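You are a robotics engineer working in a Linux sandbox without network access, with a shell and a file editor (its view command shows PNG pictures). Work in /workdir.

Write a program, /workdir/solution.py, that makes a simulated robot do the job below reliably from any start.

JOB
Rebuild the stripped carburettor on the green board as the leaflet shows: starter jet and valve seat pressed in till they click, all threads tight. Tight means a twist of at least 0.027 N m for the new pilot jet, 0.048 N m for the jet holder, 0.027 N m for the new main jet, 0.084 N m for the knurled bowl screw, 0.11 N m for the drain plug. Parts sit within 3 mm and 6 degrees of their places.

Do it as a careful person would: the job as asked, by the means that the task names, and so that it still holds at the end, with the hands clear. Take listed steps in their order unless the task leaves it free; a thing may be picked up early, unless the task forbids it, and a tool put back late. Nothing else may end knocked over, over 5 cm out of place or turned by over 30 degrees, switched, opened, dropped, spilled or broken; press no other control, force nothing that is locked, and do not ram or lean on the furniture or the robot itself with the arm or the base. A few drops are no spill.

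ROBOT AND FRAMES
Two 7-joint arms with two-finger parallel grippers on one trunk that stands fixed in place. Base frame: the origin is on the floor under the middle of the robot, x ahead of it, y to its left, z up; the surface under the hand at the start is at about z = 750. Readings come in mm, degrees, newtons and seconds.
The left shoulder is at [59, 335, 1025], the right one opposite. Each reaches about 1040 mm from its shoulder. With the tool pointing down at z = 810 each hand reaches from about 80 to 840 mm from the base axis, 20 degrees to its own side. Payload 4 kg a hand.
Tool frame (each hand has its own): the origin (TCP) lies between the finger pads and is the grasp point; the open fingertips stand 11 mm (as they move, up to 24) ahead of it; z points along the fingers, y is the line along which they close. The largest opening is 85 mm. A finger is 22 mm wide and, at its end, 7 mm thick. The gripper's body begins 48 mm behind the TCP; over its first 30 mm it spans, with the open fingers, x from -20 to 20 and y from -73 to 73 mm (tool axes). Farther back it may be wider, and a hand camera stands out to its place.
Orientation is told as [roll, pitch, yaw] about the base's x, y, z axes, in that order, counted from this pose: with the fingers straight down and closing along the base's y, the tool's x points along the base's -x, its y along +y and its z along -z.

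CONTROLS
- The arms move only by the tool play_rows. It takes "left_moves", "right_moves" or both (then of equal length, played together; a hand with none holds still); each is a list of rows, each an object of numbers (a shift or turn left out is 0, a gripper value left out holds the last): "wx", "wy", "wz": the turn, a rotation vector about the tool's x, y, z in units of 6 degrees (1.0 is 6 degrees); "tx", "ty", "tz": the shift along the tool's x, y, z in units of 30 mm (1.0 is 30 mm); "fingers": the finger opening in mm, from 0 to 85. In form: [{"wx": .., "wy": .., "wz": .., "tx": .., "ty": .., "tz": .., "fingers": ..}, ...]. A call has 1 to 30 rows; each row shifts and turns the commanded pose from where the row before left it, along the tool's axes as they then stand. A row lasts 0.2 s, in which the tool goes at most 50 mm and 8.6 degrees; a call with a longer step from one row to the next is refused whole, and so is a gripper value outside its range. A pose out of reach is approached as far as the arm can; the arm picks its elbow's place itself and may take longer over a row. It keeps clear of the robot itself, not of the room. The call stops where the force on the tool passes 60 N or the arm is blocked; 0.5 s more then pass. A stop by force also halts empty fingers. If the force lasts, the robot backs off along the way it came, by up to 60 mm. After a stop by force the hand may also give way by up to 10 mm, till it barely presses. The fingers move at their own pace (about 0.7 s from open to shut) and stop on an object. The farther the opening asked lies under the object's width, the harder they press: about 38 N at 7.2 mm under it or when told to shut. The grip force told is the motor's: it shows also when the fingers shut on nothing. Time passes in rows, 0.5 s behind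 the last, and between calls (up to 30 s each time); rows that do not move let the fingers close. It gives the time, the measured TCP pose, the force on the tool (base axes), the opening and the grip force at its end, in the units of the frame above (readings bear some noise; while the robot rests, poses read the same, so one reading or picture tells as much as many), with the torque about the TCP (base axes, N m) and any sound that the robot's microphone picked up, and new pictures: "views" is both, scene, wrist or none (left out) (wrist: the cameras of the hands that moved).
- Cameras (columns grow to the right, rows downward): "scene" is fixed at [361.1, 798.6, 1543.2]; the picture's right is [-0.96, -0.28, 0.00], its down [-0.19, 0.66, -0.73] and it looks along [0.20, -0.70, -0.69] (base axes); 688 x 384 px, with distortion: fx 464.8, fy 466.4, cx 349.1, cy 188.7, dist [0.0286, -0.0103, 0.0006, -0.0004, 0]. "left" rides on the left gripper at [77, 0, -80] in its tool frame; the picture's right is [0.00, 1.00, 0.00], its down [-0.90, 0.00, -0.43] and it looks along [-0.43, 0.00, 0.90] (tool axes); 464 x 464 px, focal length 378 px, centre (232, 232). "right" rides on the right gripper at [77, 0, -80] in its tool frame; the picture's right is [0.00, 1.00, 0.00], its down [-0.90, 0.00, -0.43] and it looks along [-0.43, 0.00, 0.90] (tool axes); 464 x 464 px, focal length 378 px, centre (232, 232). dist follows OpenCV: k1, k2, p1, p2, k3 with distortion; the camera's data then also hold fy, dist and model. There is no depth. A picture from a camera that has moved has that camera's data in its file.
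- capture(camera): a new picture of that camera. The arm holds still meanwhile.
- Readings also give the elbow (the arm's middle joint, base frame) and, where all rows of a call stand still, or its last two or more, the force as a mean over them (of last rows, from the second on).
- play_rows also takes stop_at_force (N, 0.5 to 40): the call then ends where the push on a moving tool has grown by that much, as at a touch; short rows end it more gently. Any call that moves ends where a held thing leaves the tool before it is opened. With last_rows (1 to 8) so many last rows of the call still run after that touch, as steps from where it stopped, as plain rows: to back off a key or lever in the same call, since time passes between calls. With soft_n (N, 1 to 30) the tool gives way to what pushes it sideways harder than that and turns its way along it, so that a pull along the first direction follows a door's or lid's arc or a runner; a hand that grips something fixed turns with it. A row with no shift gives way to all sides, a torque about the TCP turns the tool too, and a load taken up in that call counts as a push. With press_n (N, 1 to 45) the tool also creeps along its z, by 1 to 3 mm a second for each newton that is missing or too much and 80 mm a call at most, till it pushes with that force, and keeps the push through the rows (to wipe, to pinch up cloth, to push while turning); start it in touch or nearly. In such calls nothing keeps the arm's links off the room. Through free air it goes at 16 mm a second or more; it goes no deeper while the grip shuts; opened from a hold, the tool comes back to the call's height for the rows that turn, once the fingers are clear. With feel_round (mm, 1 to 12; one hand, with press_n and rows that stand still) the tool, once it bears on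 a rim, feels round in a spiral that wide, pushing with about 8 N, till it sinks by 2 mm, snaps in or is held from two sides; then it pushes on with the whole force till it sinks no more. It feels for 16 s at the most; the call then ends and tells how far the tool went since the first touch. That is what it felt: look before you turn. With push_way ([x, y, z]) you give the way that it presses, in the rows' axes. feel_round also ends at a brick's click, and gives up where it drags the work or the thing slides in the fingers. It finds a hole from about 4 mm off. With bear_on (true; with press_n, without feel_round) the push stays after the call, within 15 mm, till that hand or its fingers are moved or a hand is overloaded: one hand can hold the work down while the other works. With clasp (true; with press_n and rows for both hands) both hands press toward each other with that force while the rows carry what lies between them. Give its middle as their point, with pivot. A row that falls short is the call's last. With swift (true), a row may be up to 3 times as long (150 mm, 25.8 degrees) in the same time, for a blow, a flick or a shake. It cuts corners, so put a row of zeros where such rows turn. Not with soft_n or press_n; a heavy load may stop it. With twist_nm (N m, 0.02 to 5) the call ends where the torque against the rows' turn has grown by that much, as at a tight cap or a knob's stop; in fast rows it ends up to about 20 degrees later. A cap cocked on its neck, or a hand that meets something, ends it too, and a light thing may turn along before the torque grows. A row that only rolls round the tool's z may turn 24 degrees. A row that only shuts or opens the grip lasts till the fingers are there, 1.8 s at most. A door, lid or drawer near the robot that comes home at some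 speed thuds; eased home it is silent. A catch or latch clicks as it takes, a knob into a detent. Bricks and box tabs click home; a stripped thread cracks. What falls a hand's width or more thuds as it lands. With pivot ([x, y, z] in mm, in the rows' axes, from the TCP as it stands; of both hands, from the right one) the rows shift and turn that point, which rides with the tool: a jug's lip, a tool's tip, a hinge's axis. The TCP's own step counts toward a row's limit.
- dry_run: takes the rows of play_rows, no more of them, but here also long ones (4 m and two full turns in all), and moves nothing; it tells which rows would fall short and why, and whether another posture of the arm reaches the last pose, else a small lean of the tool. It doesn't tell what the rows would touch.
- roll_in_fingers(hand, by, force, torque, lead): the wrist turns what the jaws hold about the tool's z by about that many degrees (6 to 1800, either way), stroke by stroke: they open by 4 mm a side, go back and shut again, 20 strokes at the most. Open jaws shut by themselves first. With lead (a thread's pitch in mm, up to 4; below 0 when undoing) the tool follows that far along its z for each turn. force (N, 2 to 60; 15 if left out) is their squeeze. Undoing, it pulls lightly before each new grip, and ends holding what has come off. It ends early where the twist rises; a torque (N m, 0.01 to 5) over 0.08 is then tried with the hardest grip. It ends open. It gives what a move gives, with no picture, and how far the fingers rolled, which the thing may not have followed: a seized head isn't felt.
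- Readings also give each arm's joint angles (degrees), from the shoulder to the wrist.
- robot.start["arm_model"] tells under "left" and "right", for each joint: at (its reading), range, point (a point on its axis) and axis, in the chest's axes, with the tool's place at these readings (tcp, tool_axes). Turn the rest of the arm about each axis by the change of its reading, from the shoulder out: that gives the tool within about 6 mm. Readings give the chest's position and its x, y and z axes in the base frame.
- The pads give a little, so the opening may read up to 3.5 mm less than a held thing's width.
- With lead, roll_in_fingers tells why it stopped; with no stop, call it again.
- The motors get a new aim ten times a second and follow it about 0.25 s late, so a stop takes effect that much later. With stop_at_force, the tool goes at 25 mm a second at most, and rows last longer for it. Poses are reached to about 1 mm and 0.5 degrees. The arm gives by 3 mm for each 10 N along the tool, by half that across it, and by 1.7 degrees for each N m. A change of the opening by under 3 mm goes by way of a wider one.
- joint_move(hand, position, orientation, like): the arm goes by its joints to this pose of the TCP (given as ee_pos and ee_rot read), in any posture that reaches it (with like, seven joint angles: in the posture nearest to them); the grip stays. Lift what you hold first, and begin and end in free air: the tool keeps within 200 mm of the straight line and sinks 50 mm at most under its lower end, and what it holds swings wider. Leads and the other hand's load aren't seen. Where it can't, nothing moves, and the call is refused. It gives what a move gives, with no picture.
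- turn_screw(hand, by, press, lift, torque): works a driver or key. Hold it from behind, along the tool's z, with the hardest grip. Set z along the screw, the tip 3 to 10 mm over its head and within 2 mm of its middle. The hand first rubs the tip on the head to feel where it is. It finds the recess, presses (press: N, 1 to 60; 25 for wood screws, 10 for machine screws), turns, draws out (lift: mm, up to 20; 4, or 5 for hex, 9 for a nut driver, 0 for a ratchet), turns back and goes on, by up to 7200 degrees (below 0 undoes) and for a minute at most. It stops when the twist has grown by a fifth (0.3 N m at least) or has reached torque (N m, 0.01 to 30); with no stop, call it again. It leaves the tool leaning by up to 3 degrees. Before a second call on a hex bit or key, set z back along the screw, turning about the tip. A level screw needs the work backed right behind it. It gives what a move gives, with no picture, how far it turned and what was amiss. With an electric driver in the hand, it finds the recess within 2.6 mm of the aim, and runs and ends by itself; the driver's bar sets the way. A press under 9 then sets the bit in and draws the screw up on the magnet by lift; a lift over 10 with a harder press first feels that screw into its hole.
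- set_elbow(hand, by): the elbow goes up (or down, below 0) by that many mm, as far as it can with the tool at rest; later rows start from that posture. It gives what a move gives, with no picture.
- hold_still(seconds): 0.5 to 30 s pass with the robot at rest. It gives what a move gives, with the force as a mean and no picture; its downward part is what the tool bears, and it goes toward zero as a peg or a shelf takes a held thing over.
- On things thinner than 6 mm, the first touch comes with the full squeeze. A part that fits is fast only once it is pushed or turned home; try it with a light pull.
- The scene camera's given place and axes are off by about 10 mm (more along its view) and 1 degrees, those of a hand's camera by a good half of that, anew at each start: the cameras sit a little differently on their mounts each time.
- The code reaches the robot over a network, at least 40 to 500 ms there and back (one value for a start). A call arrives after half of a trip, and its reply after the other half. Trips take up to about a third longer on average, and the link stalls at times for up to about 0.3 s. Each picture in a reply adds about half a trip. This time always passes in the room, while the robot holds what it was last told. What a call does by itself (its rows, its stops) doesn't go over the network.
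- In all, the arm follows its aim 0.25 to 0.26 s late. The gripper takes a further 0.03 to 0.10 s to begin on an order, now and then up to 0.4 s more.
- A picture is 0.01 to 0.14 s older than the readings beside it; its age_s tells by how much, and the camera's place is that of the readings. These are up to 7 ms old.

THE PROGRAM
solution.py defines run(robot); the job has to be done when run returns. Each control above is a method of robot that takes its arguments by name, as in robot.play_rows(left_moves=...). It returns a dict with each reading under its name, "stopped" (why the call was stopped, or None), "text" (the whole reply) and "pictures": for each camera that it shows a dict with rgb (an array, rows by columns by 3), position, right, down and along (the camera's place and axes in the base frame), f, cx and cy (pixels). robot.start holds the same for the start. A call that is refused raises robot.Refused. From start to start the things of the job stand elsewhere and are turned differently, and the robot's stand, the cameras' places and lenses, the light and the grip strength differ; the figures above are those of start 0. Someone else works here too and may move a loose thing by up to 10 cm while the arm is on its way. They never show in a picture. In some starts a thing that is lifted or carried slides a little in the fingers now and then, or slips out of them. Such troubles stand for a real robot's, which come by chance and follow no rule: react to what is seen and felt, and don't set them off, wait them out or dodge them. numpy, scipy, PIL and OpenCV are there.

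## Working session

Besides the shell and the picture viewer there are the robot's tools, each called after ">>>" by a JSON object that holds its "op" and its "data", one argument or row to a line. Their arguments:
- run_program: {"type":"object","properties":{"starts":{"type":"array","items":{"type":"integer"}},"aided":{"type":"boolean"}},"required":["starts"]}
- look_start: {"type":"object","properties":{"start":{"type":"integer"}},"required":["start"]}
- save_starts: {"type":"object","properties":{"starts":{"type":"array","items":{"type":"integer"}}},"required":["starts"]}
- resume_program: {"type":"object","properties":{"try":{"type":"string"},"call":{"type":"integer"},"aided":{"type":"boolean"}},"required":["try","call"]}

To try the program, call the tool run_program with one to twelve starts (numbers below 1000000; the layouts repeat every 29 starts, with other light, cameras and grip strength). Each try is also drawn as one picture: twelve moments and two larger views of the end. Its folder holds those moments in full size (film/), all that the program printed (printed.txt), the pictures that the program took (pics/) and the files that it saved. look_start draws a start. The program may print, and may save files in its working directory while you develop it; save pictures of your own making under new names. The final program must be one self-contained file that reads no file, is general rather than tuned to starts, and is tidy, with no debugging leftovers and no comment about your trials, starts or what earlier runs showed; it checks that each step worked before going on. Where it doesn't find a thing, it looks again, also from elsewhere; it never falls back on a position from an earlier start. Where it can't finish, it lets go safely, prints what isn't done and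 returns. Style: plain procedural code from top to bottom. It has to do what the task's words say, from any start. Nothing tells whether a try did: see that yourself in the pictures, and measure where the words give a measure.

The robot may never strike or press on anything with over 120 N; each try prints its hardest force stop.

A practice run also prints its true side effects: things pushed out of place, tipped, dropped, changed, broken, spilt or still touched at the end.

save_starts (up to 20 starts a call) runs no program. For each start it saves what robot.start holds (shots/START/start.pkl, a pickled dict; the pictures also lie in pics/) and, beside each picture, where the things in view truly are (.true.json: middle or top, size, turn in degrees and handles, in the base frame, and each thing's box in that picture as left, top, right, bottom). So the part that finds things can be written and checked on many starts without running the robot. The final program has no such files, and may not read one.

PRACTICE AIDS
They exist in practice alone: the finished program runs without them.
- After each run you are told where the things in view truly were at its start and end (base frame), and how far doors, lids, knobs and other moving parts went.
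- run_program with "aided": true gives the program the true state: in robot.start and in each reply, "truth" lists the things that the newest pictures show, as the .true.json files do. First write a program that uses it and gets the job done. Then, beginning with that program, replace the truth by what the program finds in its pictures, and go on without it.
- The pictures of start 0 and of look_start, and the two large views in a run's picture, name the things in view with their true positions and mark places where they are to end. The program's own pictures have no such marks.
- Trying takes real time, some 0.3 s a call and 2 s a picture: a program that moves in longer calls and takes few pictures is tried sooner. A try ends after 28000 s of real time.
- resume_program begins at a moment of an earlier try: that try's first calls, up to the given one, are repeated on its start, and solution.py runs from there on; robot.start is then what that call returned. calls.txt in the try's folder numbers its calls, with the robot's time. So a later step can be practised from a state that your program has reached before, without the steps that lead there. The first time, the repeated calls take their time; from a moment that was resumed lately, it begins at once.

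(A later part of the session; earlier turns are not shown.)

```bash
cd /workdir; cat src/10_base.py src/20_shapes.py
```

```text
"""Rebuild the stripped carburettor as its leaflet shows. Lengths are in mm, angles in degrees."""
from functools import cache
from itertools import chain, compress, product

import cv2
import numpy as np
from scipy import ndimage
from scipy.spatial import ConvexHull
from scipy.spatial.transform import Rotation

HANDS = ("left", "right")
SIDE = {"left": 1.0, "right": -1.0}
X, Y, Z = np.eye(3)
TOOL_DOWN = np.diag([-1.0, 1.0, -1.0])
CAMERA_PLACE = np.array([77.0, 0.0, -80.0])
CAMERA_AXES = np.array([[0, 1, 0], [-0.9026, 0, -0.4305], [-0.4305, 0, 0.9026]]).T
UPPER_ARM, FOREARM, WRIST_TO_TCP = 420.0, 315.0, 309.5
ARM_REACH = 724.0
BENCH_Z = 750.0
BOARD_Z = 762.0
SAFE_Z = 938.0

state = {}


class Trouble(Exception):
    """A step did not work."""


# ---------------------------------------------------------------- geometry

def unit(v):
    return np.asarray(v, float) / np.linalg.norm(v)


def turn(vector):
    """The rotation matrix for a rotation vector in degrees."""
    return Rotation.from_rotvec(np.asarray(vector, float), degrees=True).as_matrix()


def turn_of(matrix):
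    return Rotation.from_matrix(matrix).as_rotvec(degrees=True)


def align(a, b):
    """The least rotation that takes direction a to direction b."""
    axis = np.cross(a, b)
    size = np.linalg.norm(axis)
    if size < 1e-9:
        return np.eye(3) if np.dot(a, b) > 0 else turn(180 * unit(np.cross(a, [0.6, 0.8, 0.1])))
    return turn(axis / size * np.degrees(np.arctan2(size, np.dot(a, b))))


def angle_between(a, b):
    return float(np.degrees(np.arccos(np.clip(np.dot(unit(a), unit(b)), -1, 1))))


def heading(v):
    return float(np.degrees(np.arctan2(v[1], v[0])))


def wrap(angle, period=360.0):
    return (angle + period / 2) % period - period / 2


def frame(position=(0, 0, 0), rotation=np.eye(3)):
    pose = np.eye(4)
    pose[:3, :3], pose[:3, 3] = rotation, position
    return pose


def shifted(pose, shift):
    return frame(pose[:3, 3] + shift, pose[:3, :3])


def turned(pose, vector, point):
    """The pose after a turn about this point."""
    rotation = turn(vector)
    return frame(point + rotation @ (pose[:3, 3] - point), rotation @ pose[:3, :3])


def apply(pose, points):
    return np.asarray(points, float) @ pose[:3, :3].T + pose[:3, 3]


def inverse(pose):
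    return frame(-pose[:3, :3].T @ pose[:3, 3], pose[:3, :3].T)


def pointing_down(yaw, lean=0.0):
    """Tool axes at this yaw, leaning about the closing axis (above 0 lifts the camera)."""
    return turn(yaw * Z) @ turn(lean * Y) @ TOOL_DOWN


def yaw_of(pose):
    return heading(pose[:3, 1]) - 90


def fingertip(opening):
    """How far the fingertips stand ahead of the TCP."""
    return float(np.sqrt(57.15 ** 2 - (opening / 2 - 5.5) ** 2) - 32.7)


# ---------------------------------------------------------------- arms

def call(name, **arguments):
    try:
        reply = getattr(state["robot"], name)(**arguments)
    except state["robot"].Refused as refusal:
        raise Trouble(f"{name} was refused: {refusal}") from refusal
    if "left_ee_pos" in reply:
        state["now"] = reply
    heard = str(reply.get("heard", ""))
    state["unlatched"] += heard.count("pop") - heard.count("snap")
    return reply


def tool(hand):
    now = state["now"]
    axes = Rotation.from_euler("xyz", now[hand + "_ee_rot"], degrees=True).as_matrix() @ TOOL_DOWN
    return frame(now[hand + "_ee_pos"], axes)


def opening(hand):
    return state["now"][hand + "_gripper_width"]


def from_shoulder(hand, pose):
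    return apply(pose, -WRIST_TO_TCP * Z) - state["shoulder"][hand]


def stretch(hand, pose):
    return float(np.linalg.norm(from_shoulder(hand, pose)))


def nearest_hand(point):
    return min(HANDS, key=lambda hand: np.linalg.norm(point - state["shoulder"][hand]))


def wrist_turn(hand, pose):
    """The tool's yaw within the wrist's range, 0 to 360: at both ends the camera faces the shoulder."""
    return (yaw_of(pose) - heading(from_shoulder(hand, pose))) % 360


def present_wrist_turn(hand):
    by_joint = 180 - SIDE[hand] * state["now"][hand + "_joint angles"][6]
    return by_joint + wrap(wrist_turn(hand, tool(hand)) - by_joint)


def wrist_bend(hand, pose):
    """With the elbow up: the angle from the forearm to the tool, and how far that bend is out of the arm's plane."""
    way, span = unit(from_shoulder(hand, pose)), stretch(hand, pose)
    along = (UPPER_ARM ** 2 - FOREARM ** 2 + span ** 2) / (2 * span)
    forearm = (span - along) * way - np.sqrt(max(UPPER_ARM ** 2 - along ** 2, 0)) * unit(Z - way[2] * way)
    return angle_between(forearm, pose[:3, 2]), angle_between(np.cross(forearm, pose[:3, 2]), np.cross(Z, way))


def reachable(hand, pose, spare=0.0):
    if not 290 <= stretch(hand, pose) <= ARM_REACH - spare or abs(wrist_turn(hand, pose) - 180) > 168:
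        return False
    bend, twist = wrist_bend(hand, pose)
    return pose[2, 2] < -0.99 or (18 < bend < 108 and twist < 100)


def leaned(hand, pose, point=None):
    """The pose, leaned outward about the point (or the TCP) as far as the arm needs to reach it."""
    point = pose[:3, 3] if point is None else point
    axis = unit(np.cross(point - state["shoulder"][hand], Z))
    for lean in range(46):
        result = turned(pose, lean * axis, point)
        if stretch(hand, result) <= ARM_REACH - 2:
            break
    return result


def row(shift=(0, 0, 0), rotation=(0, 0, 0), fingers=None):
    values = np.r_[np.asarray(shift) / 30, np.asarray(rotation) / 6]
    result = dict(zip(("tx", "ty", "tz", "wx", "wy", "wz"), map(float, values)))
    if fingers is not None:
        result["fingers"] = float(np.clip(fingers, 0, 85))
    return result


def way_through(hand, poses, step):
    """Poses a row apart along straight lines; the tool turns the way that the wrist's range allows."""
    way, wrist = [tool(hand)], present_wrist_turn(hand)
    for end in poses:
        start = way[-1]
        spin = wrap(yaw_of(end) - yaw_of(start))
        wrist += spin - wrap(heading(from_shoulder(hand, end)) - heading(from_shoulder(hand, start)))
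        if abs(spin) >= 5:
            spin, wrist = spin + wrist_turn(hand, end) - wrist, wrist_turn(hand, end)
        shift, lean = end[:3, 3] - start[:3, 3], turn_of(align(start[:3, 2], end[:3, 2]))
        roll = wrap(heading(end[:3, 0] @ turn(lean) @ start[:3, :3]) + spin) - spin
        count = int(max(np.linalg.norm(shift) / step, np.hypot(roll, np.linalg.norm(lean)) / 8.3)) + 1
        way += [frame(start[:3, 3] + s * shift, turn(s * lean) @ start[:3, :3] @ turn(s * roll * Z))
                for s in np.linspace(0, 1, count + 1)[1:]]
    return way


def play(hand, rows, **options):
    """Play the rows. Returns whether they ended at a touch or twist that the options ask for."""
    for first in range(0, len(rows), 30):
        stopped = call("play_rows", **{hand + "_moves": rows[first:first + 30]}, **options)["stopped"]
        if stopped and not options:
            raise Trouble(stopped)
        if stopped:
            return True
    return False


def move(hand, *poses, step=45.0, fingers=None, first=()):
    way = way_through(hand, poses, step)
    steps = [inverse(a) @ b for a, b in zip(way, way[1:])]
    play(hand, [*first] + [row(s[:3, 3], turn_of(s[:3, :3]), fingers) for s in steps])


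def settle(hand, goal, tolerance=0.6):
    """Correct the tool's pose till it is at the goal. The joints stick a little, so later corrections are smaller."""
    for share in (1.0, 0.7, 0.5, 0.0):
        miss = inverse(tool(hand)) @ goal
        shift, rotation = miss[:3, 3], turn_of(miss[:3, :3])
        if max(np.linalg.norm(shift), np.linalg.norm(rotation)) < (tolerance if share else 3):
            return
        share = 1.0 if np.linalg.norm(shift) > 2.5 else share
        move(hand, tool(hand) @ frame(share * shift, turn(share * rotation)))
    if np.linalg.norm(tool(hand)[:3, 3] - goal[:3, 3]) > 3:
        raise Trouble("the arm does not reach its goal")


def set_fingers(hand, gap):
    play(hand, [row(fingers=gap), row()])


def begin(robot):
    chest = np.array(robot.start["chest position"])
    state.update(robot=robot, now=robot.start, busy=None, held=None, lost=None, turned=0.0, unlatched=0, body=None, fitted={},
                 guesses=[], empty=[], calibration={},
                 offsets={hand: [] for hand in HANDS}, mount={hand: np.zeros(6) for hand in HANDS},
                 shoulder={hand: chest + [59.0, 335.0 * SIDE[hand], 0.0] for hand in HANDS})


# ---------------------------------------------------------------- shapes
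# A shape is a set of convex solids, with points along every edge that a picture can show.

def ring(diameter, x=0.0, y=0.0, sides=24):
    a = np.arange(sides) * 2 * np.pi / sides
    return np.c_[x + diameter / 2 * np.cos(a), y + diameter / 2 * np.sin(a)]


def hexagon(across_flats):
    return ring(across_flats / np.cos(np.pi / 6), sides=6)


def rectangle(x0, x1, y0, y1, radius=0.0):
    corners = [(x1 - radius, y1 - radius), (x0 + radius, y1 - radius),
               (x0 + radius, y0 + radius), (x1 - radius, y0 + radius)]
    if not radius:
        return np.array(corners, float)
    return np.array([(x + radius * np.cos(a), y + radius * np.sin(a)) for i, (x, y) in enumerate(corners)
                     for a in (i + np.linspace(0, 1, 4)) * np.pi / 2])


def convex(planes, corners):
    middle = (corners.min(0) + corners.max(0)) / 2
    return {"planes": planes, "corners": corners, "ball": np.r_[middle, np.linalg.norm(corners - middle, axis=1).max()]}


def edge(a, b, normal_1, normal_2, sharp, spacing):
    """Rows of: point, tangent, the normals of both faces, sharpness, length stood for."""
    length = np.linalg.norm(b - a)
    count = int(np.ceil(length / spacing))
    points = a + (np.arange(count)[:, None] + 0.5) / count * (b - a)
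    return np.c_[points, np.tile(np.r_[(b - a) / length, normal_1, normal_2, sharp, length / count], (count, 1))]


def mark(outline, z, normal=Z, spacing=2.0):
    """A closed line on a flat face, such as the mouth of a hole."""
    corners = np.c_[outline, np.full(len(outline), z)]
    lines = [edge(a, b, normal, normal, 1, spacing) for a, b in zip(corners, np.roll(corners, -1, 0))]
    return {"edges": np.vstack(lines), "solids": []}


def prism(outline, z0, z1, spacing=1.5, sharp=True):
    low = np.c_[outline, np.full(len(outline), z0)]
    ahead, rise = np.roll(low, -1, 0), (z1 - z0) * Z
    normals = np.array([unit(np.cross(b - a, Z)) for a, b in zip(low, ahead)])
    lines = []
    for a, b, normal, before in zip(low, ahead, normals, np.roll(normals, 1, 0)):
        lines += [edge(a, b, normal, -Z, sharp, spacing), edge(a + rise, b + rise, normal, Z, sharp, spacing),
                  edge(a, a + rise, normal, before, sharp and normal @ before < 0.4, spacing)]
    planes = np.vstack([np.c_[normals, (normals * low).sum(1)], [0, 0, 1, z1], [0, 0, -1, -z0]])
    return {"edges": np.vstack(lines), "solids": [convex(planes, np.vstack([low, low + rise]))]}


def box(x0, x1, y0, y1, z0, z1, spacing=3.0):
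    return prism(rectangle(x0, x1, min(y0, y1), max(y0, y1)), z0, z1, spacing)


def rounded_box(x0, x1, y0, y1, z0, z1, radius):
    """A box with rounded edges, of which pictures show only the outline."""
    low, high = np.array([x0, min(y0, y1), z0]) + radius, np.array([x1, max(y0, y1), z1]) - radius
    eighth = [unit(v) for v in ((1, 0, 0), (0, 1, 0), (0, 0, 1), (1, 1, 0), (1, 0, 1), (0, 1, 1), (1, 1, 1))]
    corners = np.array([np.where(np.array(signs) > 0, high, low) + radius * v * signs
                        for signs in product((-1, 1), repeat=3) for v in eighth])
    hull = ConvexHull(corners)
    normals = hull.equations[:, :3]
    lines = [edge(*corners[np.delete(face, k)], normals[i], normals[j], 0, 2.0)
             for i, face in enumerate(hull.simplices) for k, j in enumerate(hull.neighbors[i])
             if i < j and normals[i] @ normals[j] < 0.9999]
    planes = np.unique(np.round(hull.equations * [1, 1, 1, -1], 5), axis=0)
    return {"edges": np.vstack(lines), "solids": [convex(planes, corners)]}


def joined(*shapes):
    return {"edges": np.vstack([s["edges"] for s in shapes]), "solids": [b for s in shapes for b in s["solids"]]}


def unlined(shape):
    """The shape as something that only hides and obstructs."""
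    return {"edges": shape["edges"][:0], "solids": shape["solids"]}


def solids_at(shape, pose):
    solids = []
    for solid in shape["solids"]:
        normals = solid["planes"][:, :3] @ pose[:3, :3].T
        planes = np.c_[normals, solid["planes"][:, 3] + normals @ pose[:3, 3]]
        solids.append(convex(planes, apply(pose, solid["corners"])))
    return solids


def placed(shape, pose):
    edges = shape["edges"].copy()
    edges[:, :3] = apply(pose, edges[:, :3])
    edges[:, 3:12] = (edges[:, 3:12].reshape(-1, 3) @ pose[:3, :3].T).reshape(-1, 9)
    return {"edges": edges, "solids": solids_at(shape, pose)}


def near_line(solids, start, end, distance):
    """Those solids that may come within this distance of the line."""
    balls, way = np.array([solid["ball"] for solid in solids]).reshape(-1, 4), end - start
    along = np.clip((balls[:, :3] - start) @ way / (way @ way + 1e-9), 0, 1)
    apart = np.linalg.norm(balls[:, :3] - start - along[:, None] * way, axis=1) - balls[:, 3]
    return [solids[i] for i in np.nonzero(apart < distance)[0]]


def outside(solid, points):
    """How far the points lie outside the solid, at the least; below 0 they are in it."""
    return (np.asarray(points) @ solid["planes"][:, :3].T - solid["planes"][:, 3]).max(-1)


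def hidden(points, eye, solids, margin=-0.2):
    """Which points have a solid between themselves and the eye."""
    result = np.zeros(len(points), bool)
    if not len(points) or not solids:
        return result
    middle = points.mean(0)
    for solid in near_line(solids, middle, eye, np.linalg.norm(points - middle, axis=1).max() + abs(margin)):
        normals, offsets = solid["planes"][:, :3], solid["planes"][:, 3:] + margin
        beyond = normals @ points.T - offsets
        rate = (normals @ eye)[:, None] - offsets - beyond + 1e-9
        crossing = -beyond / rate
        result |= np.where(rate < 0, crossing, 0).max(0).clip(0) < np.where(rate > 0, crossing, 1).min(0).clip(None, 1)
    return result


def finger_blocks(gap):
    """The fingers and their links in the tool frame, at this opening: x, y and z ranges."""
    tip, half = fingertip(gap), gap / 2
    return [block for s in (-1, 1) for block in (
        (-11, 11, s * half, s * (half + 7), tip - 38, tip),
        (-8, 8, s * half, s * (half + 10.5), tip - 12, tip - 5.5),
        (-8, 8, s * half, s * (half + 13), tip - 40, tip - 11),
        (-19.5, 19.5, s * half, s * (half + 16), -50, tip - 38),
        (-14, 14, s * half, s * (half * 0.75 + 42), -50, tip - 44))]


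def block_solid(x0, x1, y0, y1, z0, z1):
    low, high = np.array([x0, min(y0, y1), z0], float), np.array([x1, max(y0, y1), z1], float)
    corners = np.array([[x, y, z] for x in (x0, x1) for y in (y0, y1) for z in (z0, z1)], float)
    return convex(np.r_[np.c_[np.eye(3), high], np.c_[-np.eye(3), -low]], corners)


def blocks(*ranges):
    """Boxes that only hide and obstruct."""
    return {"edges": np.zeros((0, 14)), "solids": [block_solid(*r) for r in ranges]}


Z_TO_X = frame(rotation=turn(90 * Y))
FINGER_STRIP = placed(mark(rectangle(0, 34.35, -2.63, 2.63), 0.0, spacing=1.0), Z_TO_X)


def turned_part(*sections, bore=0.0):
    """A part made of (outline, top) sections stacked from its foot, with a hole in its top."""
    tops = [0.0] + [top for _, top in sections]
    pieces = [prism(outline, z0, z1, 0.8) for (outline, z1), z0 in zip(sections, tops)]
    return joined(*pieces, *([mark(ring(bore), tops[-1], spacing=0.8)] if bore else []))
```

```bash
cd /workdir; cat src/25_models.py src/30_vision.py src/40_world.py
```

```text
# ---------------------------------------------------------------- the carburettor and its parts
# The body's frame lies under its stand, x toward the intake. A part's frame lies at its foot.

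DECK = 103.2
BARREL_Z = 76.5


def boss(x, y, diameter, bottom, top, bore):
    return joined(prism(ring(diameter, x, y), bottom, top), mark(ring(bore, x, y), top, spacing=1.5))


def tube(diameter, x0, x1):
    return placed(prism(ring(diameter), x0, x1, 3.0), shifted(Z_TO_X, BARREL_Z * Z))


STAND = box(-60, 60, -55, 55, 0, 11.5, 6)
BODY = joined(
    boss(5, 0, 15, DECK, DECK + 16, 7.4), boss(-15, 0, 14, DECK, DECK + 10, 8.8),
    boss(22, 0, 9, DECK, DECK + 8, 5), boss(-22, -19, 9, DECK, DECK + 8, 5),
    *[boss(s * 46.3, 0, 10.2, 95, DECK + 1.7, 5) for s in (-1, 1)],
    *[box(-8, 26, s * 14.2, s * 17.9, DECK, DECK + 5) for s in (-1, 1)],
    *[box(-33.7, -24.6, s * 7.5, s * 10.5, DECK, DECK + 32) for s in (-1, 1)],
    mark(rectangle(-34.6, 34.6, -23.6, 23.6, 4), DECK + 5, spacing=3),
    prism(rectangle(-42.1, 42.1, -31, 31, 9), DECK - 6, DECK, 3.0),
    tube(33.3, 53.3, 67.3), tube(40.4, 50.3, 53.3), tube(44.7, -54.2, -40), STAND,
    unlined(tube(34, -40, 50)), unlined(prism(ring(46), 10, 70)))

SHAPES = {
    "starter jet": turned_part((ring(4), 6.5), (ring(6), 21), bore=2.3),
    "pilot jet": turned_part((ring(4), 6.6), (ring(7.2), 15.4)),
    "valve seat": turned_part((ring(7.8), 5), (ring(11), 14), bore=6.8),
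    "jet holder": turned_part((ring(5.8), 7), (hexagon(10), 19), bore=4.5),
    "main jet": turned_part((ring(3.9), 5), (hexagon(8), 12), bore=2),
    "float needle": turned_part((ring(3.5), 3), (ring(4.9), 14), (ring(2.4), 16)),
    "jet baffle": turned_part((ring(17.4), 13), bore=12.5),
    "drain plug": turned_part((ring(9), 7), (ring(16.3), 8.5), (hexagon(13.7), 18)),
    **dict.fromkeys(("first screw", "second screw"), turned_part((ring(4.3), 11), (ring(3.8), 48), (ring(12.7), 59))),
    "copper washer": turned_part((ring(17), 2), bore=10.8),
    "twin float": joined(
        *[rounded_box(-11, 30.7, s * 10, s * 22.5, 0, 21.2, 4) for s in (-1, 1)],
        box(-15.85, -7.7, -16.2, 16.2, 21.6, 22.4, 1.0), box(-30.5, -15.85, -6.6, 6.6, 21.6, 22.4, 1.0),
        placed(prism(ring(2.8, sides=12), -12.1, 12.1, 1.0, False), frame((-28.9, 0, 23.4), turn(90 * X)))),
    "gasket": joined(
        mark(rectangle(-41, 41, -29.75, 29.75, 8), 2), mark(rectangle(-37, 37, -26, 26, 4), 2),
        blocks(*[(-37, 37, s * 26, s * 29.75, 0, 2) for s in (-1, 1)], (37, 41, -26, 26, 0, 2), (-41, -37, -26, 26, 0, 2))),
    "float bowl": joined(
        prism(rectangle(-40.2, 40.2, -29.2, 29.2, 7.75), 0, 36.3, 3), boss(0, 0, 23.1, 39, 46.4, 19.4),
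        mark(rectangle(-37.65, 37.65, -26.65, 26.65, 6), 39, spacing=3), blocks((-36, 36, -25, 25, 36, 39)),
        *[boss(s * 46.5, 0, 10, 0, 38, 5.5) for s in (-1, 1)]),
    "intake collar": joined(prism(ring(49.5, sides=36), -7, 7), mark(ring(37, sides=36), 7),
                            mark(ring(37, sides=36), -7, -Z)),
}

# The board's frame lies in the middle of its top, x away from the robot.
SLAB = box(-125, 125, -300, 300, -12, 0, 6)
RACKS = joined(
    box(-70.3, -49.7, 101, 263.5, 0, 7, 4), box(10, 30.2, 191.2, 263.5, 0, 6, 4), box(75.2, 95.2, -281, -208.2, 0, 48, 4),
    box(3, 27, -281.8, -254, 0, 8, 4), box(2, 28, -226, -218, 0, 9, 4),
    blocks((-55, -47, -261, -228, 0, 4), (-93, -85, -261, -228, 0, 4), (38, 93, -104, -98.5, 0, 9), (38, 93, -181.5, -175.5, 0, 9)))
BOARD = joined(SLAB, RACKS)
SURROUNDINGS = joined(
    blocks((-174, 600, -1200, 1200, -60, -12), (142, 600, -420, 160, -12, 35), (55, 400, -1000, -425, -12, 150)),
    unlined(placed(prism(np.array([(140, -12), (340, -12), (340, 262)]), -590, -150, 500), frame(rotation=turn(90 * X)))))
LYING = turn(-90 * Y)
RACKED = {
    "gasket": frame((65, -140, 9), turn(90 * Z)), "copper washer": frame((15, -222, 9)),
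    "first screw": frame((85, -222, 2)), "second screw": frame((85, -267, 2)),
    "intake collar": frame((-69, -245, 25), turn(90 * Z) @ LYING)}
RACK_SPREAD = [2, 2, 0.3, 0.5, 0.5, 3]
SYMMETRY = {"jet holder": 60, "main jet": 60, "drain plug": 60, "twin float": 360, "float bowl": 180, "gasket": 180}
LARGE = ("float bowl", "twin float")
BRASS = ("starter jet", "pilot jet", "valve seat", "jet holder", "main jet")
THIN = {"gasket": mark(rectangle(-39, 39, -27.9, 27.9, 6), 2), "copper washer": mark(ring(14), 2)}  # with their middle lines
SCREWS = ("first screw", "second screw")
COLLAR = "intake collar"
# How a loose part stands out in the survey: at which heights, how wide, how far off its middle, among how many spots.
SIGHTING = {"float bowl": ((34, 40, 46), 18, 12, 14), "twin float": ((8, 14, 20), 40, 30, 14),
            **dict.fromkeys(("jet baffle", "drain plug"), ((8, 13, 18), 22, 8, 35)),
            **dict.fromkeys(BRASS, ((4, 8, 12), 10, 5, 30)),
            **dict.fromkeys(SCREWS, ((4, 8, 12), 10, 30, 30)),
            "float needle": ((4, 8, 12), 10, 4, 100), "copper washer": ((1,), 20, 8, 35),
            "gasket": ((1,), 12, 50, 30), COLLAR: ((8, 14, 20), 40, 30, 14)}
LEAST_MERIT = {"float needle": 0.28, **dict.fromkeys(SCREWS, 0.43)}

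# In the leaflet's order. The part's axis in the body's frame, then the height of its foot over the deck (for the collar:
# along the intake): where it first meets something, from where on it is in, how far the fingers take it, and when home.
PLACES = {
    "starter jet": ((-22, -19), 8, 5, 1.8, 1.8),
    "pilot jet": ((22, 0), 8, 9.4, 7, 2.8),
    "valve seat": ((-15, 0), 10, 8.6, 7.2, 5.3),
    "jet holder": ((5, 0), 16, 15.2, 13, 8.3),
    "main jet": ((5, 0), 28, 29.5, 27, 22.9),
    "float needle": ((-15, 0), 19.3, 16, 16.3, 10.1),
    "jet baffle": ((5, 0), 35, 20, 17.5, 16.2),
    "twin float": ((-1.1, 0), 27, 8.5, 5.9, 5.9),
    "gasket": ((0, 0), 35, 3.9, 3, 0),
    "float bowl": ((0, 0), 36, 4.7, 2.5, 2.5),
    "first screw": ((46.4, 0), 41, 36, 29, -4.4),
    "second screw": ((-46.4, 0), 41, 36, 29, -4.4),
    "copper washer": ((0, 0), 51.5, 53.5, 50, 47.5),
    "drain plug": ((0, 0), 49.5, 49.2, 47, 42.8),
    COLLAR: ((0, 0), 74.3, 66, 59.8, 60.2)}
# The width between the fingers, the fingertips' place in the part's frame, and how far the fingers keep to one side.
GRIPS = {
    "starter jet": (6, 12 * Z, 6), "pilot jet": (7.2, 8.5 * Z, 6), "valve seat": (11, 9.5 * Z, 6),
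    "jet holder": (10, 14 * Z, 0), "main jet": (8, 6.3 * Z, 0), "float needle": (4.9, 9 * Z, 2.2),
    "jet baffle": (17.4, 6 * Z, 0), "twin float": (45, 8 * X + 8 * Z, 0), "gasket": (59.5, -2.5 * Z, 0),
    "float bowl": (58.4, 20 * Z, 0), **dict.fromkeys(SCREWS, (12.7, 50 * Z, 0)), "copper washer": (17, -2.5 * Z, 0),
    "drain plug": (13.7, 10.5 * Z, 0), COLLAR: (49.5, 0 * Z, 0)}
PRESSED = ("starter jet", "valve seat")
# The pitch, the degrees from the first thread to the seat, and the twist to tighten with.
THREADS = {"pilot jet": (0.7, 2200, 0.05), "jet holder": (0.75, 2160, 0.09), "main jet": (0.7, 2170, 0.075),
           **dict.fromkeys(SCREWS, (0.7, 2235, 0.115)), "drain plug": (1.0, 1800, 0.16)}


# ---------------------------------------------------------------- pictures and edge fitting

def look(hand):
    return make_view(call("capture", camera=hand)["pictures"][hand], hand, tool(hand), opening(hand))


def make_view(picture, hand, measured, gap):
    """A hand's picture. The hand's pose comes from the camera's, less its steady offsets from the tool's reading."""
    nominal = frame(CAMERA_PLACE, Rotation.from_matrix(CAMERA_AXES).as_matrix())
    axes = Rotation.from_matrix(np.c_[picture["right"], picture["down"], picture["along"]]).as_matrix()
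    hand_pose = frame(picture["position"], axes) @ inverse(nominal)
    state["offsets"][hand].append(np.c_[hand_pose[:3, :3], np.eye(3), hand_pose[:3, 3] - measured[:3, 3]])
    terms, offsets = np.hsplit(np.vstack(state["offsets"][hand]), [6])
    steady = np.linalg.solve(terms.T @ terms + np.diag([0.01] * 3 + [0.1, 0.1, 2]), terms.T @ offsets[:, 0])
    hand_pose = shifted(hand_pose, -terms[-3:] @ steady)
    rgb = picture["rgb"].astype(np.float32) / 255
    return {"hand": hand, "gap": gap, "nominal": hand_pose @ nominal, "tool": hand_pose, "f": picture["f"],
            "centre": np.array([picture["cx"], picture["cy"]]) - 0.5, "rgb": rgb,
            "smooth": cv2.GaussianBlur(np.sqrt(rgb), (0, 0), 0.6),
            "gripper": solids_at(blocks(*finger_blocks(gap)), hand_pose)}


def camera(view, mount=None):
    mount = state["mount"][view["hand"]] if mount is None else mount
    if view.get("mount") is not mount:
        view.update(mount=mount, eye=view["nominal"] @ frame(mount[:3], turn(mount[3:])))
    return view["eye"]


def project(view, points, eye=None):
    eye = camera(view) if eye is None else eye
    local = (np.asarray(points, float) - eye[:3, 3]) @ eye[:3, :3]
    return view["centre"] + view["f"] * local[..., :2] / np.maximum(local[..., 2:], 1.0)


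def sight(view, pixels):
    """The eye and the directions in which it sees these pixels."""
    eye, flat = camera(view), (np.asarray(pixels, float) - view["centre"]) / view["f"]
    return eye[:3, 3], np.concatenate([flat, np.ones_like(flat[..., :1])], -1) @ eye[:3, :3].T


def on_level(view, pixels, z):
    eye, rays = sight(view, pixels)
    return eye + rays * (z - eye[2]) / rays[..., 2:]


def in_picture(view, pixels, margin=3):
    return ((pixels > margin) & (pixels < np.array(view["rgb"].shape[1::-1]) - 1 - margin)).all(-1)


def sample(image, pixels):
    pixels = pixels.astype(np.float32)
    return cv2.remap(image, pixels[..., 0], pixels[..., 1], cv2.INTER_CUBIC, borderMode=cv2.BORDER_REPLICATE)


def shown_edges(view, shape, pose, others=(), most=1200):
    """The shape's edge points that this view should show, in the shape's frame."""
    eye = camera(view)[:3, 3]
    local_eye, edges = apply(inverse(pose), eye), shape["edges"]
    toward = local_eye - edges[:, :3]
    first, second = (toward * edges[:, 6:9]).sum(1) > 0, (toward * edges[:, 9:12]).sum(1) > 0
    edges = edges[(first != second) | (first & second & (edges[:, 12] > 0))]
    every = len(edges) // most + 1
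    edges = edges[::every] * ([1] * 13 + [every])
    edges = edges[~hidden(edges[:, :3], local_eye, shape["solids"])]
    points = apply(pose, edges[:, :3])
    blocked = hidden(points, eye, others) | hidden(points, eye, view["gripper"] if shape["solids"] else (), 0.3)
    return edges[~blocked & in_picture(view, project(view, points))]


def find_edges(view, edges, pose, reach):
    """Search across each projected edge for a step in colour: its place, normal and strength."""
    pixels = project(view, apply(pose, edges[:, :3]))
    along = project(view, apply(pose, edges[:, :3] + 0.1 * edges[:, 3:6])) - pixels
    normals = along[:, ::-1] * [1, -1] / (np.linalg.norm(along, axis=1, keepdims=True) + 1e-9)
    offsets = np.arange(-reach - 1, reach + 1.01, 0.25)
    profile = sample(view["smooth"], pixels[:, None] + offsets[:, None] * normals[:, None])
    slope, offsets = np.linalg.norm(profile[:, 4:] - profile[:, :-4], axis=2), offsets[3:-3]
    before, here, after = slope[:, :-2], slope[:, 1:-1], slope[:, 2:]
    merit = ((here >= before) & (here > after)) * np.sqrt(here) * np.exp(-0.5 * (offsets / reach) ** 2)
    best = np.arange(len(edges)), merit.argmax(1)
    bend = np.minimum(before[best] - 2 * here[best] + after[best], -1e-6)
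    offset = offsets[best[1]] + np.clip(0.125 * (before[best] - after[best]) / bend, -0.25, 0.25)
    strength = np.clip(here[best] / 0.06 - 0.15, 0, 1) * (merit[best] > 0)
    return pixels + offset[:, None] * normals, normals, strength


def fit_edges(sights, guess, spread, reaches, others=()):
    """Adjust parameters till the shapes' edges lie on those in the pictures.

    sights(parameters) lists (view, camera pose, shape, shape's pose); spread says how far each parameter
    may be off. Returns the parameters and the share of the edges' length that was matched.
    """
    guess, spread = np.array(guess, float), np.array(spread, float)
    values = guess.copy()
    for reach in reaches:
        found = []
        for view, eye, shape, pose in sights(values):
            view = dict(view, mount=state["mount"][view["hand"]], eye=eye)
            edges = shown_edges(view, shape, pose, others)
            found.append((edges, *find_edges(view, edges, pose, reach)) if len(edges) else None)
        if not any(found):
            return values, 0.0

        def misses(parameters):
            return np.concatenate([((project(view, apply(pose, f[0][:, :3]), eye) - f[1]) * f[2]).sum(1)
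                                   for (view, eye, _, pose), f in zip(sights(parameters), found) if f])

        length = np.concatenate([f[0][:, 13] for f in found if f])
        strength = np.concatenate([f[3] for f in found if f])
        miss = misses(values)
        slopes = np.array([(misses(values + change) - miss) / 0.01 for change in 0.01 * np.eye(len(values))]).T
        change = np.zeros(len(values))
        for _ in range(4):
            weights = np.sqrt(length) * strength / (1 + ((miss + slopes @ change) / (reach / 3)) ** 2)
            change = np.linalg.solve(slopes.T * weights @ slopes + np.diag(spread ** -2),
                                     (guess - values) * spread ** -2 - slopes.T @ (weights * miss))
        values, miss = values + change, miss + slopes @ change
    return values, float((length * strength * np.exp(-(miss / 0.9) ** 2)).sum() / length.sum())


def nudged(pose, change):
    return frame(pose[:3, 3] + change[:3], turn(change[3:6]) @ pose[:3, :3])


def fit_pose(views, shape, pose, spread, reaches=(5, 3, 2, 1.5), others=()):
    """Refine a shape's pose; spread is how far it may be off along and about the base's axes."""
    def sights(change):
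        moved = nudged(pose, change)
        return [(view, eye, shape, moved) for view, eye in zip(views, eyes)]

    eyes = [camera(view) for view in views]
    change, match = fit_edges(sights, np.zeros(6), spread, reaches, others)
    return nudged(pose, change), match


def finger_sights(view, mount, gap):
    """The pale strips on the fingers' flanks, whose place on the hand is known."""
    return [(view, camera(view, mount), FINGER_STRIP,
             view["tool"] @ frame((11.0, s * (gap / 2 + 4.27), fingertip(gap) - 2.8))) for s in (-1, 1)]


def mount_from_fingers(views):
    """How the camera sits on its mount, from the strips on the fingers: a wide search, then a fit."""
    across, deep = np.arange(-14, 14.1, 1.0), np.arange(-30, 30.1, 2.0)
    shifts = np.stack(np.meshgrid(across, across, deep), -1).reshape(-1, 3)
    edges = FINGER_STRIP["edges"][::3]
    outward = 1.2 * np.cross(edges[:, 3:6], edges[:, 6:9])
    score = np.zeros(len(shifts))
    for view in views:
        grey = view["smooth"].mean(2)
        for _, eye, _, pose in finger_sights(view, np.zeros(6), view["gap"]):
            inner, outer = (sample(grey, project(view, apply(pose, edges[:, :3] + s * outward)
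                                                 - (shifts @ eye[:3, :3].T)[:, None], eye)) for s in (-1, 1))
            score += np.clip(inner - outer, -0.08, 0.08).sum(1)

    def sights(values):
        return [s for view, slack in zip(views, values[6:]) for s in finger_sights(view, values[:6], view["gap"] + slack)]

    guess = np.r_[shifts[score.argmax()], np.zeros(3 + len(views))]
    values, match = fit_edges(sights, guess, [3] * 3 + [0.6] * 3 + [0.25] * len(views), (7, 5, 3, 2, 1.5, 1.5))
    return values[:6], match


def edge_field(view, blur):
    """At each pixel the direction of the edge there, as a doubled angle, and how clear it is."""
    if ("field", blur) not in view:
        image = cv2.GaussianBlur(view["smooth"], (0, 0), 0.1 + blur / 3)
        du, dv = (cv2.Scharr(image, -1, *order) / 32 for order in ((1, 0), (0, 1)))
        field = np.dstack([(du * du - dv * dv).sum(2), 2 * (du * dv).sum(2)])
        field /= (du * du + dv * dv).sum(2, keepdims=True) + 0.025 ** 2
        view["field", blur] = cv2.GaussianBlur(field, (0, 0), blur)
    return view["field", blur]


def slide_pose(views, shape, pose, radius, step, blur, others=(), most=120):
    """Slide the pose level to where the shape's edges agree best with the pictures. Returns it and its merit."""
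    span = np.arange(-(radius // step), radius // step + 1) * step
    shifts = np.stack(np.meshgrid(span, span, [0]), -1).reshape(-1, 3)
    shifts = shifts[np.linalg.norm(shifts, axis=1) <= radius]
    total, weight = np.zeros(len(shifts)), 0.0
    for view in views:
        edges, eye = shown_edges(view, shape, pose, others, most), camera(view)
        if len(edges):
            points = apply(pose, edges[:, :3])
            du, dv = (project(view, apply(pose, edges[:, :3] + edges[:, 3:6] * edges[:, 13:])) - project(view, points)).T
            length = np.hypot(du, dv) + 1e-9
            x, y, z = (np.float32((points - eye[:3, 3]) @ axis) + np.float32(shifts @ axis)[:, None] for axis in eye[:3, :3].T)
            u, v = (np.float32(view["f"]) * a / z + np.float32(c) for a, c in zip((x, y), view["centre"]))
            field = cv2.remap(edge_field(view, blur), u, v, cv2.INTER_LINEAR).reshape(len(shifts), -1)
            total += field @ np.float32(np.c_[dv * dv - du * du, -2 * du * dv] / length[:, None]).ravel()
            weight += length.sum()
    return shifted(pose, shifts[total.argmax()]), float(total.max() / (weight + 10))


# ---------------------------------------------------------------- room for the gripper

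def gripper_blocks(gap):
    """The whole hand in the tool frame: fingers, body, wrist, camera and its housing."""
    return finger_blocks(gap) + [(-20, 20, -73, 73, -78, -48), (-46, 46, -46, 46, -300, -78),
                                 (60, 100, -20, 20, -112, -70), (0, 78, -46, 46, -190, -150)]


def separation(solid, others):
    """How far a convex solid stands from the nearest of the others, at the least; below 0 they overlap."""
    def beyond(a, b):
        return ((b["corners"] @ a["planes"][:, :3].T).min(0) - a["planes"][:, 3]).max()

    return min((max(beyond(solid, other), beyond(other, solid)) for other in others), default=np.inf)


def clearance(pose, gap, solids):
    """How far the hand stands from the nearest of the solids, at the least."""
    corners = np.array([block_solid(*block)["corners"] for block in gripper_blocks(gap)])
    low, high, placed_corners = corners.min(1), corners.max(1), apply(pose, corners)
    to_tool, least = inverse(pose), np.inf
    for solid in solids:
        local = apply(to_tool, solid["corners"])
        apart = np.maximum(local.min(0) - high, low - local.max(0)).max(1)
        if apart.min() < least:
            planes = solid["planes"]
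            apart = np.maximum(apart, ((placed_corners @ planes[:, :3].T).min(1) - planes[:, 3]).max(1))
            least = min(least, apart.min())
    return float(least)


def aimed(hand, point, yaw, distance, lean=0.0):
    """The tool pose from which the hand's camera looks at the point."""
    axes = pointing_down(yaw, lean)
    return leaned(hand, frame(point - axes @ (CAMERA_PLACE + distance * CAMERA_AXES[:, 2]), axes), point)
```

```bash
cd /workdir; cat src/50_search.py
```

```text
# ---------------------------------------------------------------- finding the board and the things on it

def green(rgb):
    red, strength, blue = np.moveaxis(rgb + 0.015, -1, 0)
    return (strength > 1.15 * red) & (strength > 0.98 * blue)


def board_from_colour(views):
    """The place where a rectangle of the board's size covers the most green."""
    points = []
    for view in views:
        pixels = np.argwhere(ndimage.binary_opening(green(view["rgb"]), iterations=2))[::3, ::-1]
        points.append(on_level(view, pixels, BOARD_Z))
    points, best = np.vstack(points), (0, None)
    for yaw in np.arange(-20, 20.1, 1.0):
        local = points @ turn(yaw * Z)
        covered, xs, ys = np.histogram2d(local[:, 0], local[:, 1], [np.arange(100, 1100, 4), np.arange(-800, 800, 4)])
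        share = cv2.blur((covered > 0).astype(np.float32), (149, 61)) + cv2.blur((covered > 0).astype(np.float32), (153, 65))
        i, j = np.unravel_index(share.argmax(), share.shape)
        if share[i, j] > best[0]:
            best = share[i, j], frame(turn(yaw * Z) @ [xs[i] + 2, ys[j] + 2, BOARD_Z], turn(yaw * Z))
    return best[1]


def fit_board(views, board):
    """The board's pose and, along with it, finer values for how both cameras sit on their mounts."""
    def sights(values):
        pose, mounts = nudged(board, np.r_[values[:2], 0, 0, 0, values[2]]), dict(zip(HANDS, values[3:].reshape(2, 6)))
        return ([(view, camera(view, mounts[view["hand"]]), BOARD, pose) for view in views]
                + [s for hand, pair in state["calibration"].items() for view in pair for s in finger_sights(view, mounts[hand], view["gap"])])

    guess = np.r_[0, 0, 0, state["mount"]["left"], state["mount"]["right"]]
    values, match = fit_edges(sights, guess, [5, 5, 2] + ([0.3] * 3 + [0.15] * 3) * 2, (9, 5, 3, 2, 1.5))
    state["mount"] = dict(zip(HANDS, values[3:].reshape(2, 6)))
    return nudged(board, np.r_[values[:2], 0, 0, 0, values[2]]), match


def outline_mask(view, solids, grow=0):
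    """The pixels that the solids cover."""
    mask, eye = np.zeros(view["rgb"].shape[:2], np.uint8), camera(view)
    for solid in solids:
        if ((solid["corners"] - eye[:3, 3]) @ eye[:3, 2]).min() > 5:
            corners = np.round(8 * project(view, solid["corners"], eye)).astype(np.int32)
            cv2.fillConvexPoly(mask, cv2.convexHull(corners), 1, shift=3)
    return cv2.dilate(mask, np.ones((2 * grow + 1,) * 2, np.uint8)) > 0


def on_board(points, margin=0.0):
    local = apply(inverse(state["board"]), points)
    return (abs(local[..., :2]) <= np.array([125, 300]) - margin).all(-1)


def grounded(points):
    """The points, put down on the board or on the bench beside it."""
    points = np.array(points, float)
    points[..., 2] = np.where(on_board(points), BOARD_Z, BENCH_Z)
    return points


def ground_grid(step):
    xs, ys = np.meshgrid(np.arange(-172, 150, step), np.arange(-600, 600, step), indexing="ij")
    return grounded(apply(state["board"], np.stack([xs, ys, 0 * xs], -1)))


def gathered(views, images, points, solids=()):
    """What each view's image shows at the points; NaN where it is hidden or outside."""
    layers = []
    for view, image in zip(views, images):
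        image = np.where(outline_mask(view, view["gripper"], 6) | outline_mask(view, solids, 2), np.nan, image)
        pixels = project(view, points).astype(np.float32)
        layers.append(cv2.remap(image.astype(np.float32), pixels, None, cv2.INTER_LINEAR, borderValue=np.nan))
    return np.array(layers)


def standing_out(view):
    """How much each pixel differs from its surroundings."""
    around = cv2.medianBlur(np.uint8(255 * view["smooth"]), 31) / 255
    difference = view["smooth"] - around
    hue = difference - difference.mean(2, keepdims=True)
    return abs(difference.mean(2)) + 3 * np.linalg.norm(hue, axis=2)


def peaks(views, heights, size, solids):
    """Places where the views agree that something of about this size stands out at one of the heights, best first."""
    grid = ground_grid(1.5)
    for view in views:
        if "standing out" not in view:
            view["standing out"] = np.sqrt(np.minimum(standing_out(view), 0.25))
    maps = []
    for height in heights:
        layers = gathered(views, [view["standing out"] for view in views], grid + height * Z, solids)
        count = np.isfinite(layers).sum(0)
        agreed = ((np.nansum(layers, 0) + 0.05) / (count + 0.5)) ** 2
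        agreed = cv2.GaussianBlur(agreed.astype(np.float32), (0, 0), size / 1.5 / 5)
        sides = [np.roll(agreed, np.round(size / 1.5 * np.array([np.cos(a), np.sin(a)])).astype(int), (0, 1))
                 for a in np.arange(12) * np.pi / 6]
        maps.append(agreed - np.max([np.minimum(a, b) for a, b in zip(sides, sides[6:])], 0))
    score, level = np.max(maps, 0), np.argmax(maps, 0)
    tops = np.argwhere((score == ndimage.maximum_filter(score, int(size))) & (score > 0.01))
    return [(grid[i, j] + heights[level[i, j]] * Z, score[i, j]) for i, j in sorted(tops, key=lambda top: -score[tuple(top)])]


@cache
def corners_of(name):
    return np.vstack([solid["corners"] for solid in SHAPES[name]["solids"]])


@cache
def middle_of(name):
    return (corners_of(name).min(0) + corners_of(name).max(0)) / 2


@cache
def size_of(name):
    return float(np.linalg.norm(corners_of(name) - middle_of(name), axis=1).max())


def length_of(name):
    return float(corners_of(name)[:, 2].max())


def centre(name, pose):
    return apply(pose, middle_of(name))


def resting(name, rotation, spot, floor):
    """The part's pose when it rests on this floor with its middle over the spot."""
    position = spot - rotation @ middle_of(name)
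    return frame([*position[:2], floor - (corners_of(name) @ rotation[2]).min()], rotation)


@cache
def lying(name):
    """The rotation with which the part comes to rest on its side."""
    corners = corners_of(name) - middle_of(name)
    return max((turn(angle * X) for angle in range(78, 103)), key=lambda rotation: (corners @ rotation[2]).min())


def floors_near(spot, slack, solids):
    """The heights of what lies under and around the spot: the bench, the board or the tops of solids."""
    points = grounded([spot + [x, y, 0] for x, y in product(np.linspace(-slack, slack, 5), repeat=2)])
    for solid in near_line(solids, spot, spot - 50 * Z, 1.5 * slack):
        top = solid["corners"][:, 2].max()
        over = outside(solid, points * [1, 1, 0] + (top - 0.5) * Z) < 0
        points[over & (points[:, 2] < top) & (top < spot[2] + 2), 2] = top
    return [floor for floor in np.unique(points[:, 2].round(1)) if floor > spot[2] - 65]


def ways_to_rest(name, spot, toppled, solids):
    """Poses that the part may have near this spot, each with how far it may be off: its usual ones, or toppled ones."""
    slack = size_of(name)
    floors = floors_near(spot, slack / 2 + 2, solids)
    spins = [turn(spin * Z) for spin in np.arange(0, SYMMETRY.get(name, 1), 15 if slack > 20 else 20)]
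    headings, flat, askew = [turn(spin * Z) for spin in range(0, 360, 20)], [], []
    if name in SCREWS and toppled:
        askew = [(way @ turn(tilt * X), floor) for way in headings for tilt in (70, 78, 98, 107) for floor in floors[:1]]
    elif name in SCREWS:
        flat = [way @ lying(name) for way in headings]
    elif not toppled:
        return [(resting(name, spin, spot, floor), [2, 2, 0.2, 0.01, 0.01, 10 if name in SYMMETRY else 0.01])
                for floor in floors for spin in spins]
    else:
        beyond = abs(apply(inverse(state["board"]), spot)[:2]) - [125, 300]
        if abs(beyond.max()) < slack + 8 and BENCH_Z > spot[2] - 65:
            edge_way = state["board"][:3, 1 - beyond.argmax()]
            askew = [(turn(tilt * edge_way) @ spin, BENCH_Z) for tilt in (-22, -11, 11, 22) for spin in spins]
        if name in LARGE or name in THIN:
            askew += [(spin, floor + 3) for spin in spins for floor in floors]
        else:
            flat = [way @ lying(name) for way in headings]
            flat += [spin @ turn(180 * X) for spin in spins if name in (*BRASS, "drain plug")]
    return ([(resting(name, rotation, spot, floor), [2, 2, 1.5, 6, 6, 10]) for rotation, floor in askew]
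            + [(resting(name, rotation, spot, floor), [2, 2, 0.15, 1.5, 1.5, 10]) for rotation in flat for floor in floors])


def showing(views, spot, others, most=4):
    """The views that show this spot best."""
    clear = [view for view in views if in_picture(view, project(view, spot), 12)
             and not hidden(spot[None] + 1.5 * Z, camera(view)[:3, 3], view["gripper"] + others, 2).any()]
    return sorted(clear, key=lambda view: np.linalg.norm(project(view, spot) - view["centre"]))[:most]


def colour_at(views, points):
    return np.mean([sample(view["rgb"], project(view, points)[None])[0] for view in views], (0, 1))


def brassy(views, spot):
    red, _, blue = colour_at(views, spot + np.array(list(product((-1.5, 0, 1.5), repeat=3)))) + 0.02
    return (red - blue) / (red + blue) > 0.1


def colour_merit(views, name, pose, others):
    """The jets and the seat are of brass, the washer is red and the gasket green; the needle is grey, with a red tip."""
    if name in THIN:
        lines = [(view, apply(pose, shown_edges(view, THIN[name], pose, others + view["gripper"])[:, :3])) for view in views]
        rgb = np.vstack([[[0, 0, 0]]] + [sample(view["rgb"], project(view, line)[None])[0] for view, line in lines if len(line)])
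        return float(np.mean(green(rgb) if name == "gasket" else rgb[:, 0] > 1.25 * rgb[:, 1]) - 1) / 2
    if name in BRASS:
        return 0.0 if brassy(views, centre(name, pose)) else -0.2
    if name != "float needle":
        return 0.0
    redness = []
    for view in views:
        toward = unit(apply(inverse(pose), camera(view)[:3, 3]) * [1, 1, 0])
        facing = np.array([turn(angle * Z) @ toward for angle in (-40, 0, 40)])
        tip, stem = (np.sqrt(abs(colour_at([view], apply(pose, radius * facing + z * Z)))) for radius, z in ((1.75, 1.3), (2.45, 9)))
        redness.append((tip[0] - tip[1]) / (tip[0] + tip[1] + 0.1) - (stem[0] - stem[1]) / (stem[0] + stem[1] + 0.1))
    return float(np.clip(np.mean(redness), -0.1, 0.1))


def refine(views, name, pose, spread, others):
    """Fit a part that is within a few mm of this pose. Returns a merit between 0 and 1, and its pose."""
    reaches = (8, 5, 3, 2, 1.5) if size_of(name) > 20 else (3, 2, 1.5)
    pose, match = fit_pose(views, SHAPES[name], pose, spread, reaches, others)
    agreement = slide_pose(views, SHAPES[name], pose, 0, 1, 0.8, others, 400)[1]
    return (match + agreement) / 2 + colour_merit(views, name, pose, others), pose


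def recognise(views, name, spots, radius, toppled, others):
    """Guesses at the part's pose near these spots, at most one for each."""
    step, blur = (3.0, 2.5) if size_of(name) > 20 else (1.0, 0.8)
    tries = []
    for spot in spots:
        near = showing(views, spot, others)
        slid = [(*slide_pose(near, SHAPES[name], pose, radius, step, blur, (), 80), spread)
                for pose, spread in ways_to_rest(name, spot, toppled, others) if near]
        tries += [(near, sorted(slid, key=lambda t: -t[1]))] if slid else []
    guesses = []
    for near, slid in sorted(tries, key=lambda t: -t[1][0][1])[:60 if name == "float needle" else 6]:
        best = slid[:1 if len(spots) > 30 else 4]
        merit, pose = max((refine(near, name, pose, spread, others) for pose, _, spread in best), key=lambda fit: fit[0])
        merit -= 0.0 if not toppled else 0.03 if pose[2, 2] > 0.8 else 0.1 if name in ("float needle", "jet baffle") else 0.04
        merit -= 0.06 * min(sum(np.linalg.norm(centre(name, pose) - spot) < 5 for spot in state["empty"]), 3)
        if merit > 0.26 and len(showing(views, centre(name, pose), others)) >= min(2, len(views)):
            guesses.append({"name": name, "pose": pose, "merit": merit})
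    return guesses


def same_place(guess, other):
    way = centre(guess["name"], guess["pose"]) - centre(other["name"], other["pose"])
    return np.linalg.norm(way[:2]) < max(size_of(guess["name"]), size_of(other["name"])) / 2 + 2


def likeliest(guesses):
    """One guess for each part, the best ones first, and no two in one place."""
    chosen = {}
    for guess in sorted(guesses, key=lambda guess: -guess["merit"]):
        if guess["name"] not in chosen and not any(same_place(guess, other) for other in chosen.values()):
            chosen[guess["name"]] = guess
    return chosen


def search(views, names, others, level=0.0, around=None):
    """Add guesses at where these parts are: standing, and toppled if that fits poorly. The level counts from the ground."""
    def wanted(spot):
        if around is None:
            return -430 < apply(inverse(state["board"]), spot)[1] < 450
        return np.linalg.norm((spot - around)[:2]) < (70 if level > 60 else 160)

    spots, hiding = {}, [solid for solid in others if not level or solid["corners"][:, 2].max() > BOARD_Z + level + 35]
    for toppled, name in product((False, True), names):
        chosen = likeliest(state["guesses"])
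        if name not in chosen or chosen[name]["merit"] < 0.52:
            heights, size, radius, count = SIGHTING[name]
            if size not in spots:
                spots[size] = [spot for spot, _ in peaks(views, np.add(heights, level), size, hiding) if wanted(spot)]
            sure = [solid for guess in chosen.values() if guess["merit"] > 0.52
                    for solid in solids_at(SHAPES[guess["name"]], guess["pose"])]
            free = [spot for spot in spots[size][:count] if all(outside(solid, spot) > 1 for solid in sure)
                    and (near := showing(views, spot, others)) and (name not in BRASS or brassy(near, spot))]
            state["guesses"] += recognise(views, name, free, radius + 2 * toppled, toppled, others)


def body_from_survey(views, shape):
    """The body's stand lies in a large patch of the board that no view shows green."""
    grid = ground_grid(2.0)
    seen_green = np.nansum(gathered(views, [green(view["rgb"]) for view in views], grid + 8 * Z), 0) > 0.5
    covered = ndimage.binary_closing(~seen_green & on_board(grid, 3), iterations=2)
    patches, count = ndimage.label(ndimage.binary_opening(covered, np.hypot(*np.ogrid[-12:13, -12:13]) <= 12))
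    tries = []
    for patch in range(1, count + 1):
        place = grid[patches == patch].mean(0)
        near = showing(views, place + DECK * Z, [], 5)
        tries += [(*slide_pose(near, shape, frame(place, turn(yaw * Z)), 44, 3, 3.0), near) for yaw in range(0, 360, 6)]
    fits = [fit_pose(near, shape, pose, [4, 4, 0.1, 0.01, 0.01, 4], (9, 6, 4, 2, 1.5))
            for pose, _, near in sorted(tries, key=lambda t: -t[1])[:4]]
    return max(fits, key=lambda fit: fit[1], default=(None, 0.0))
```

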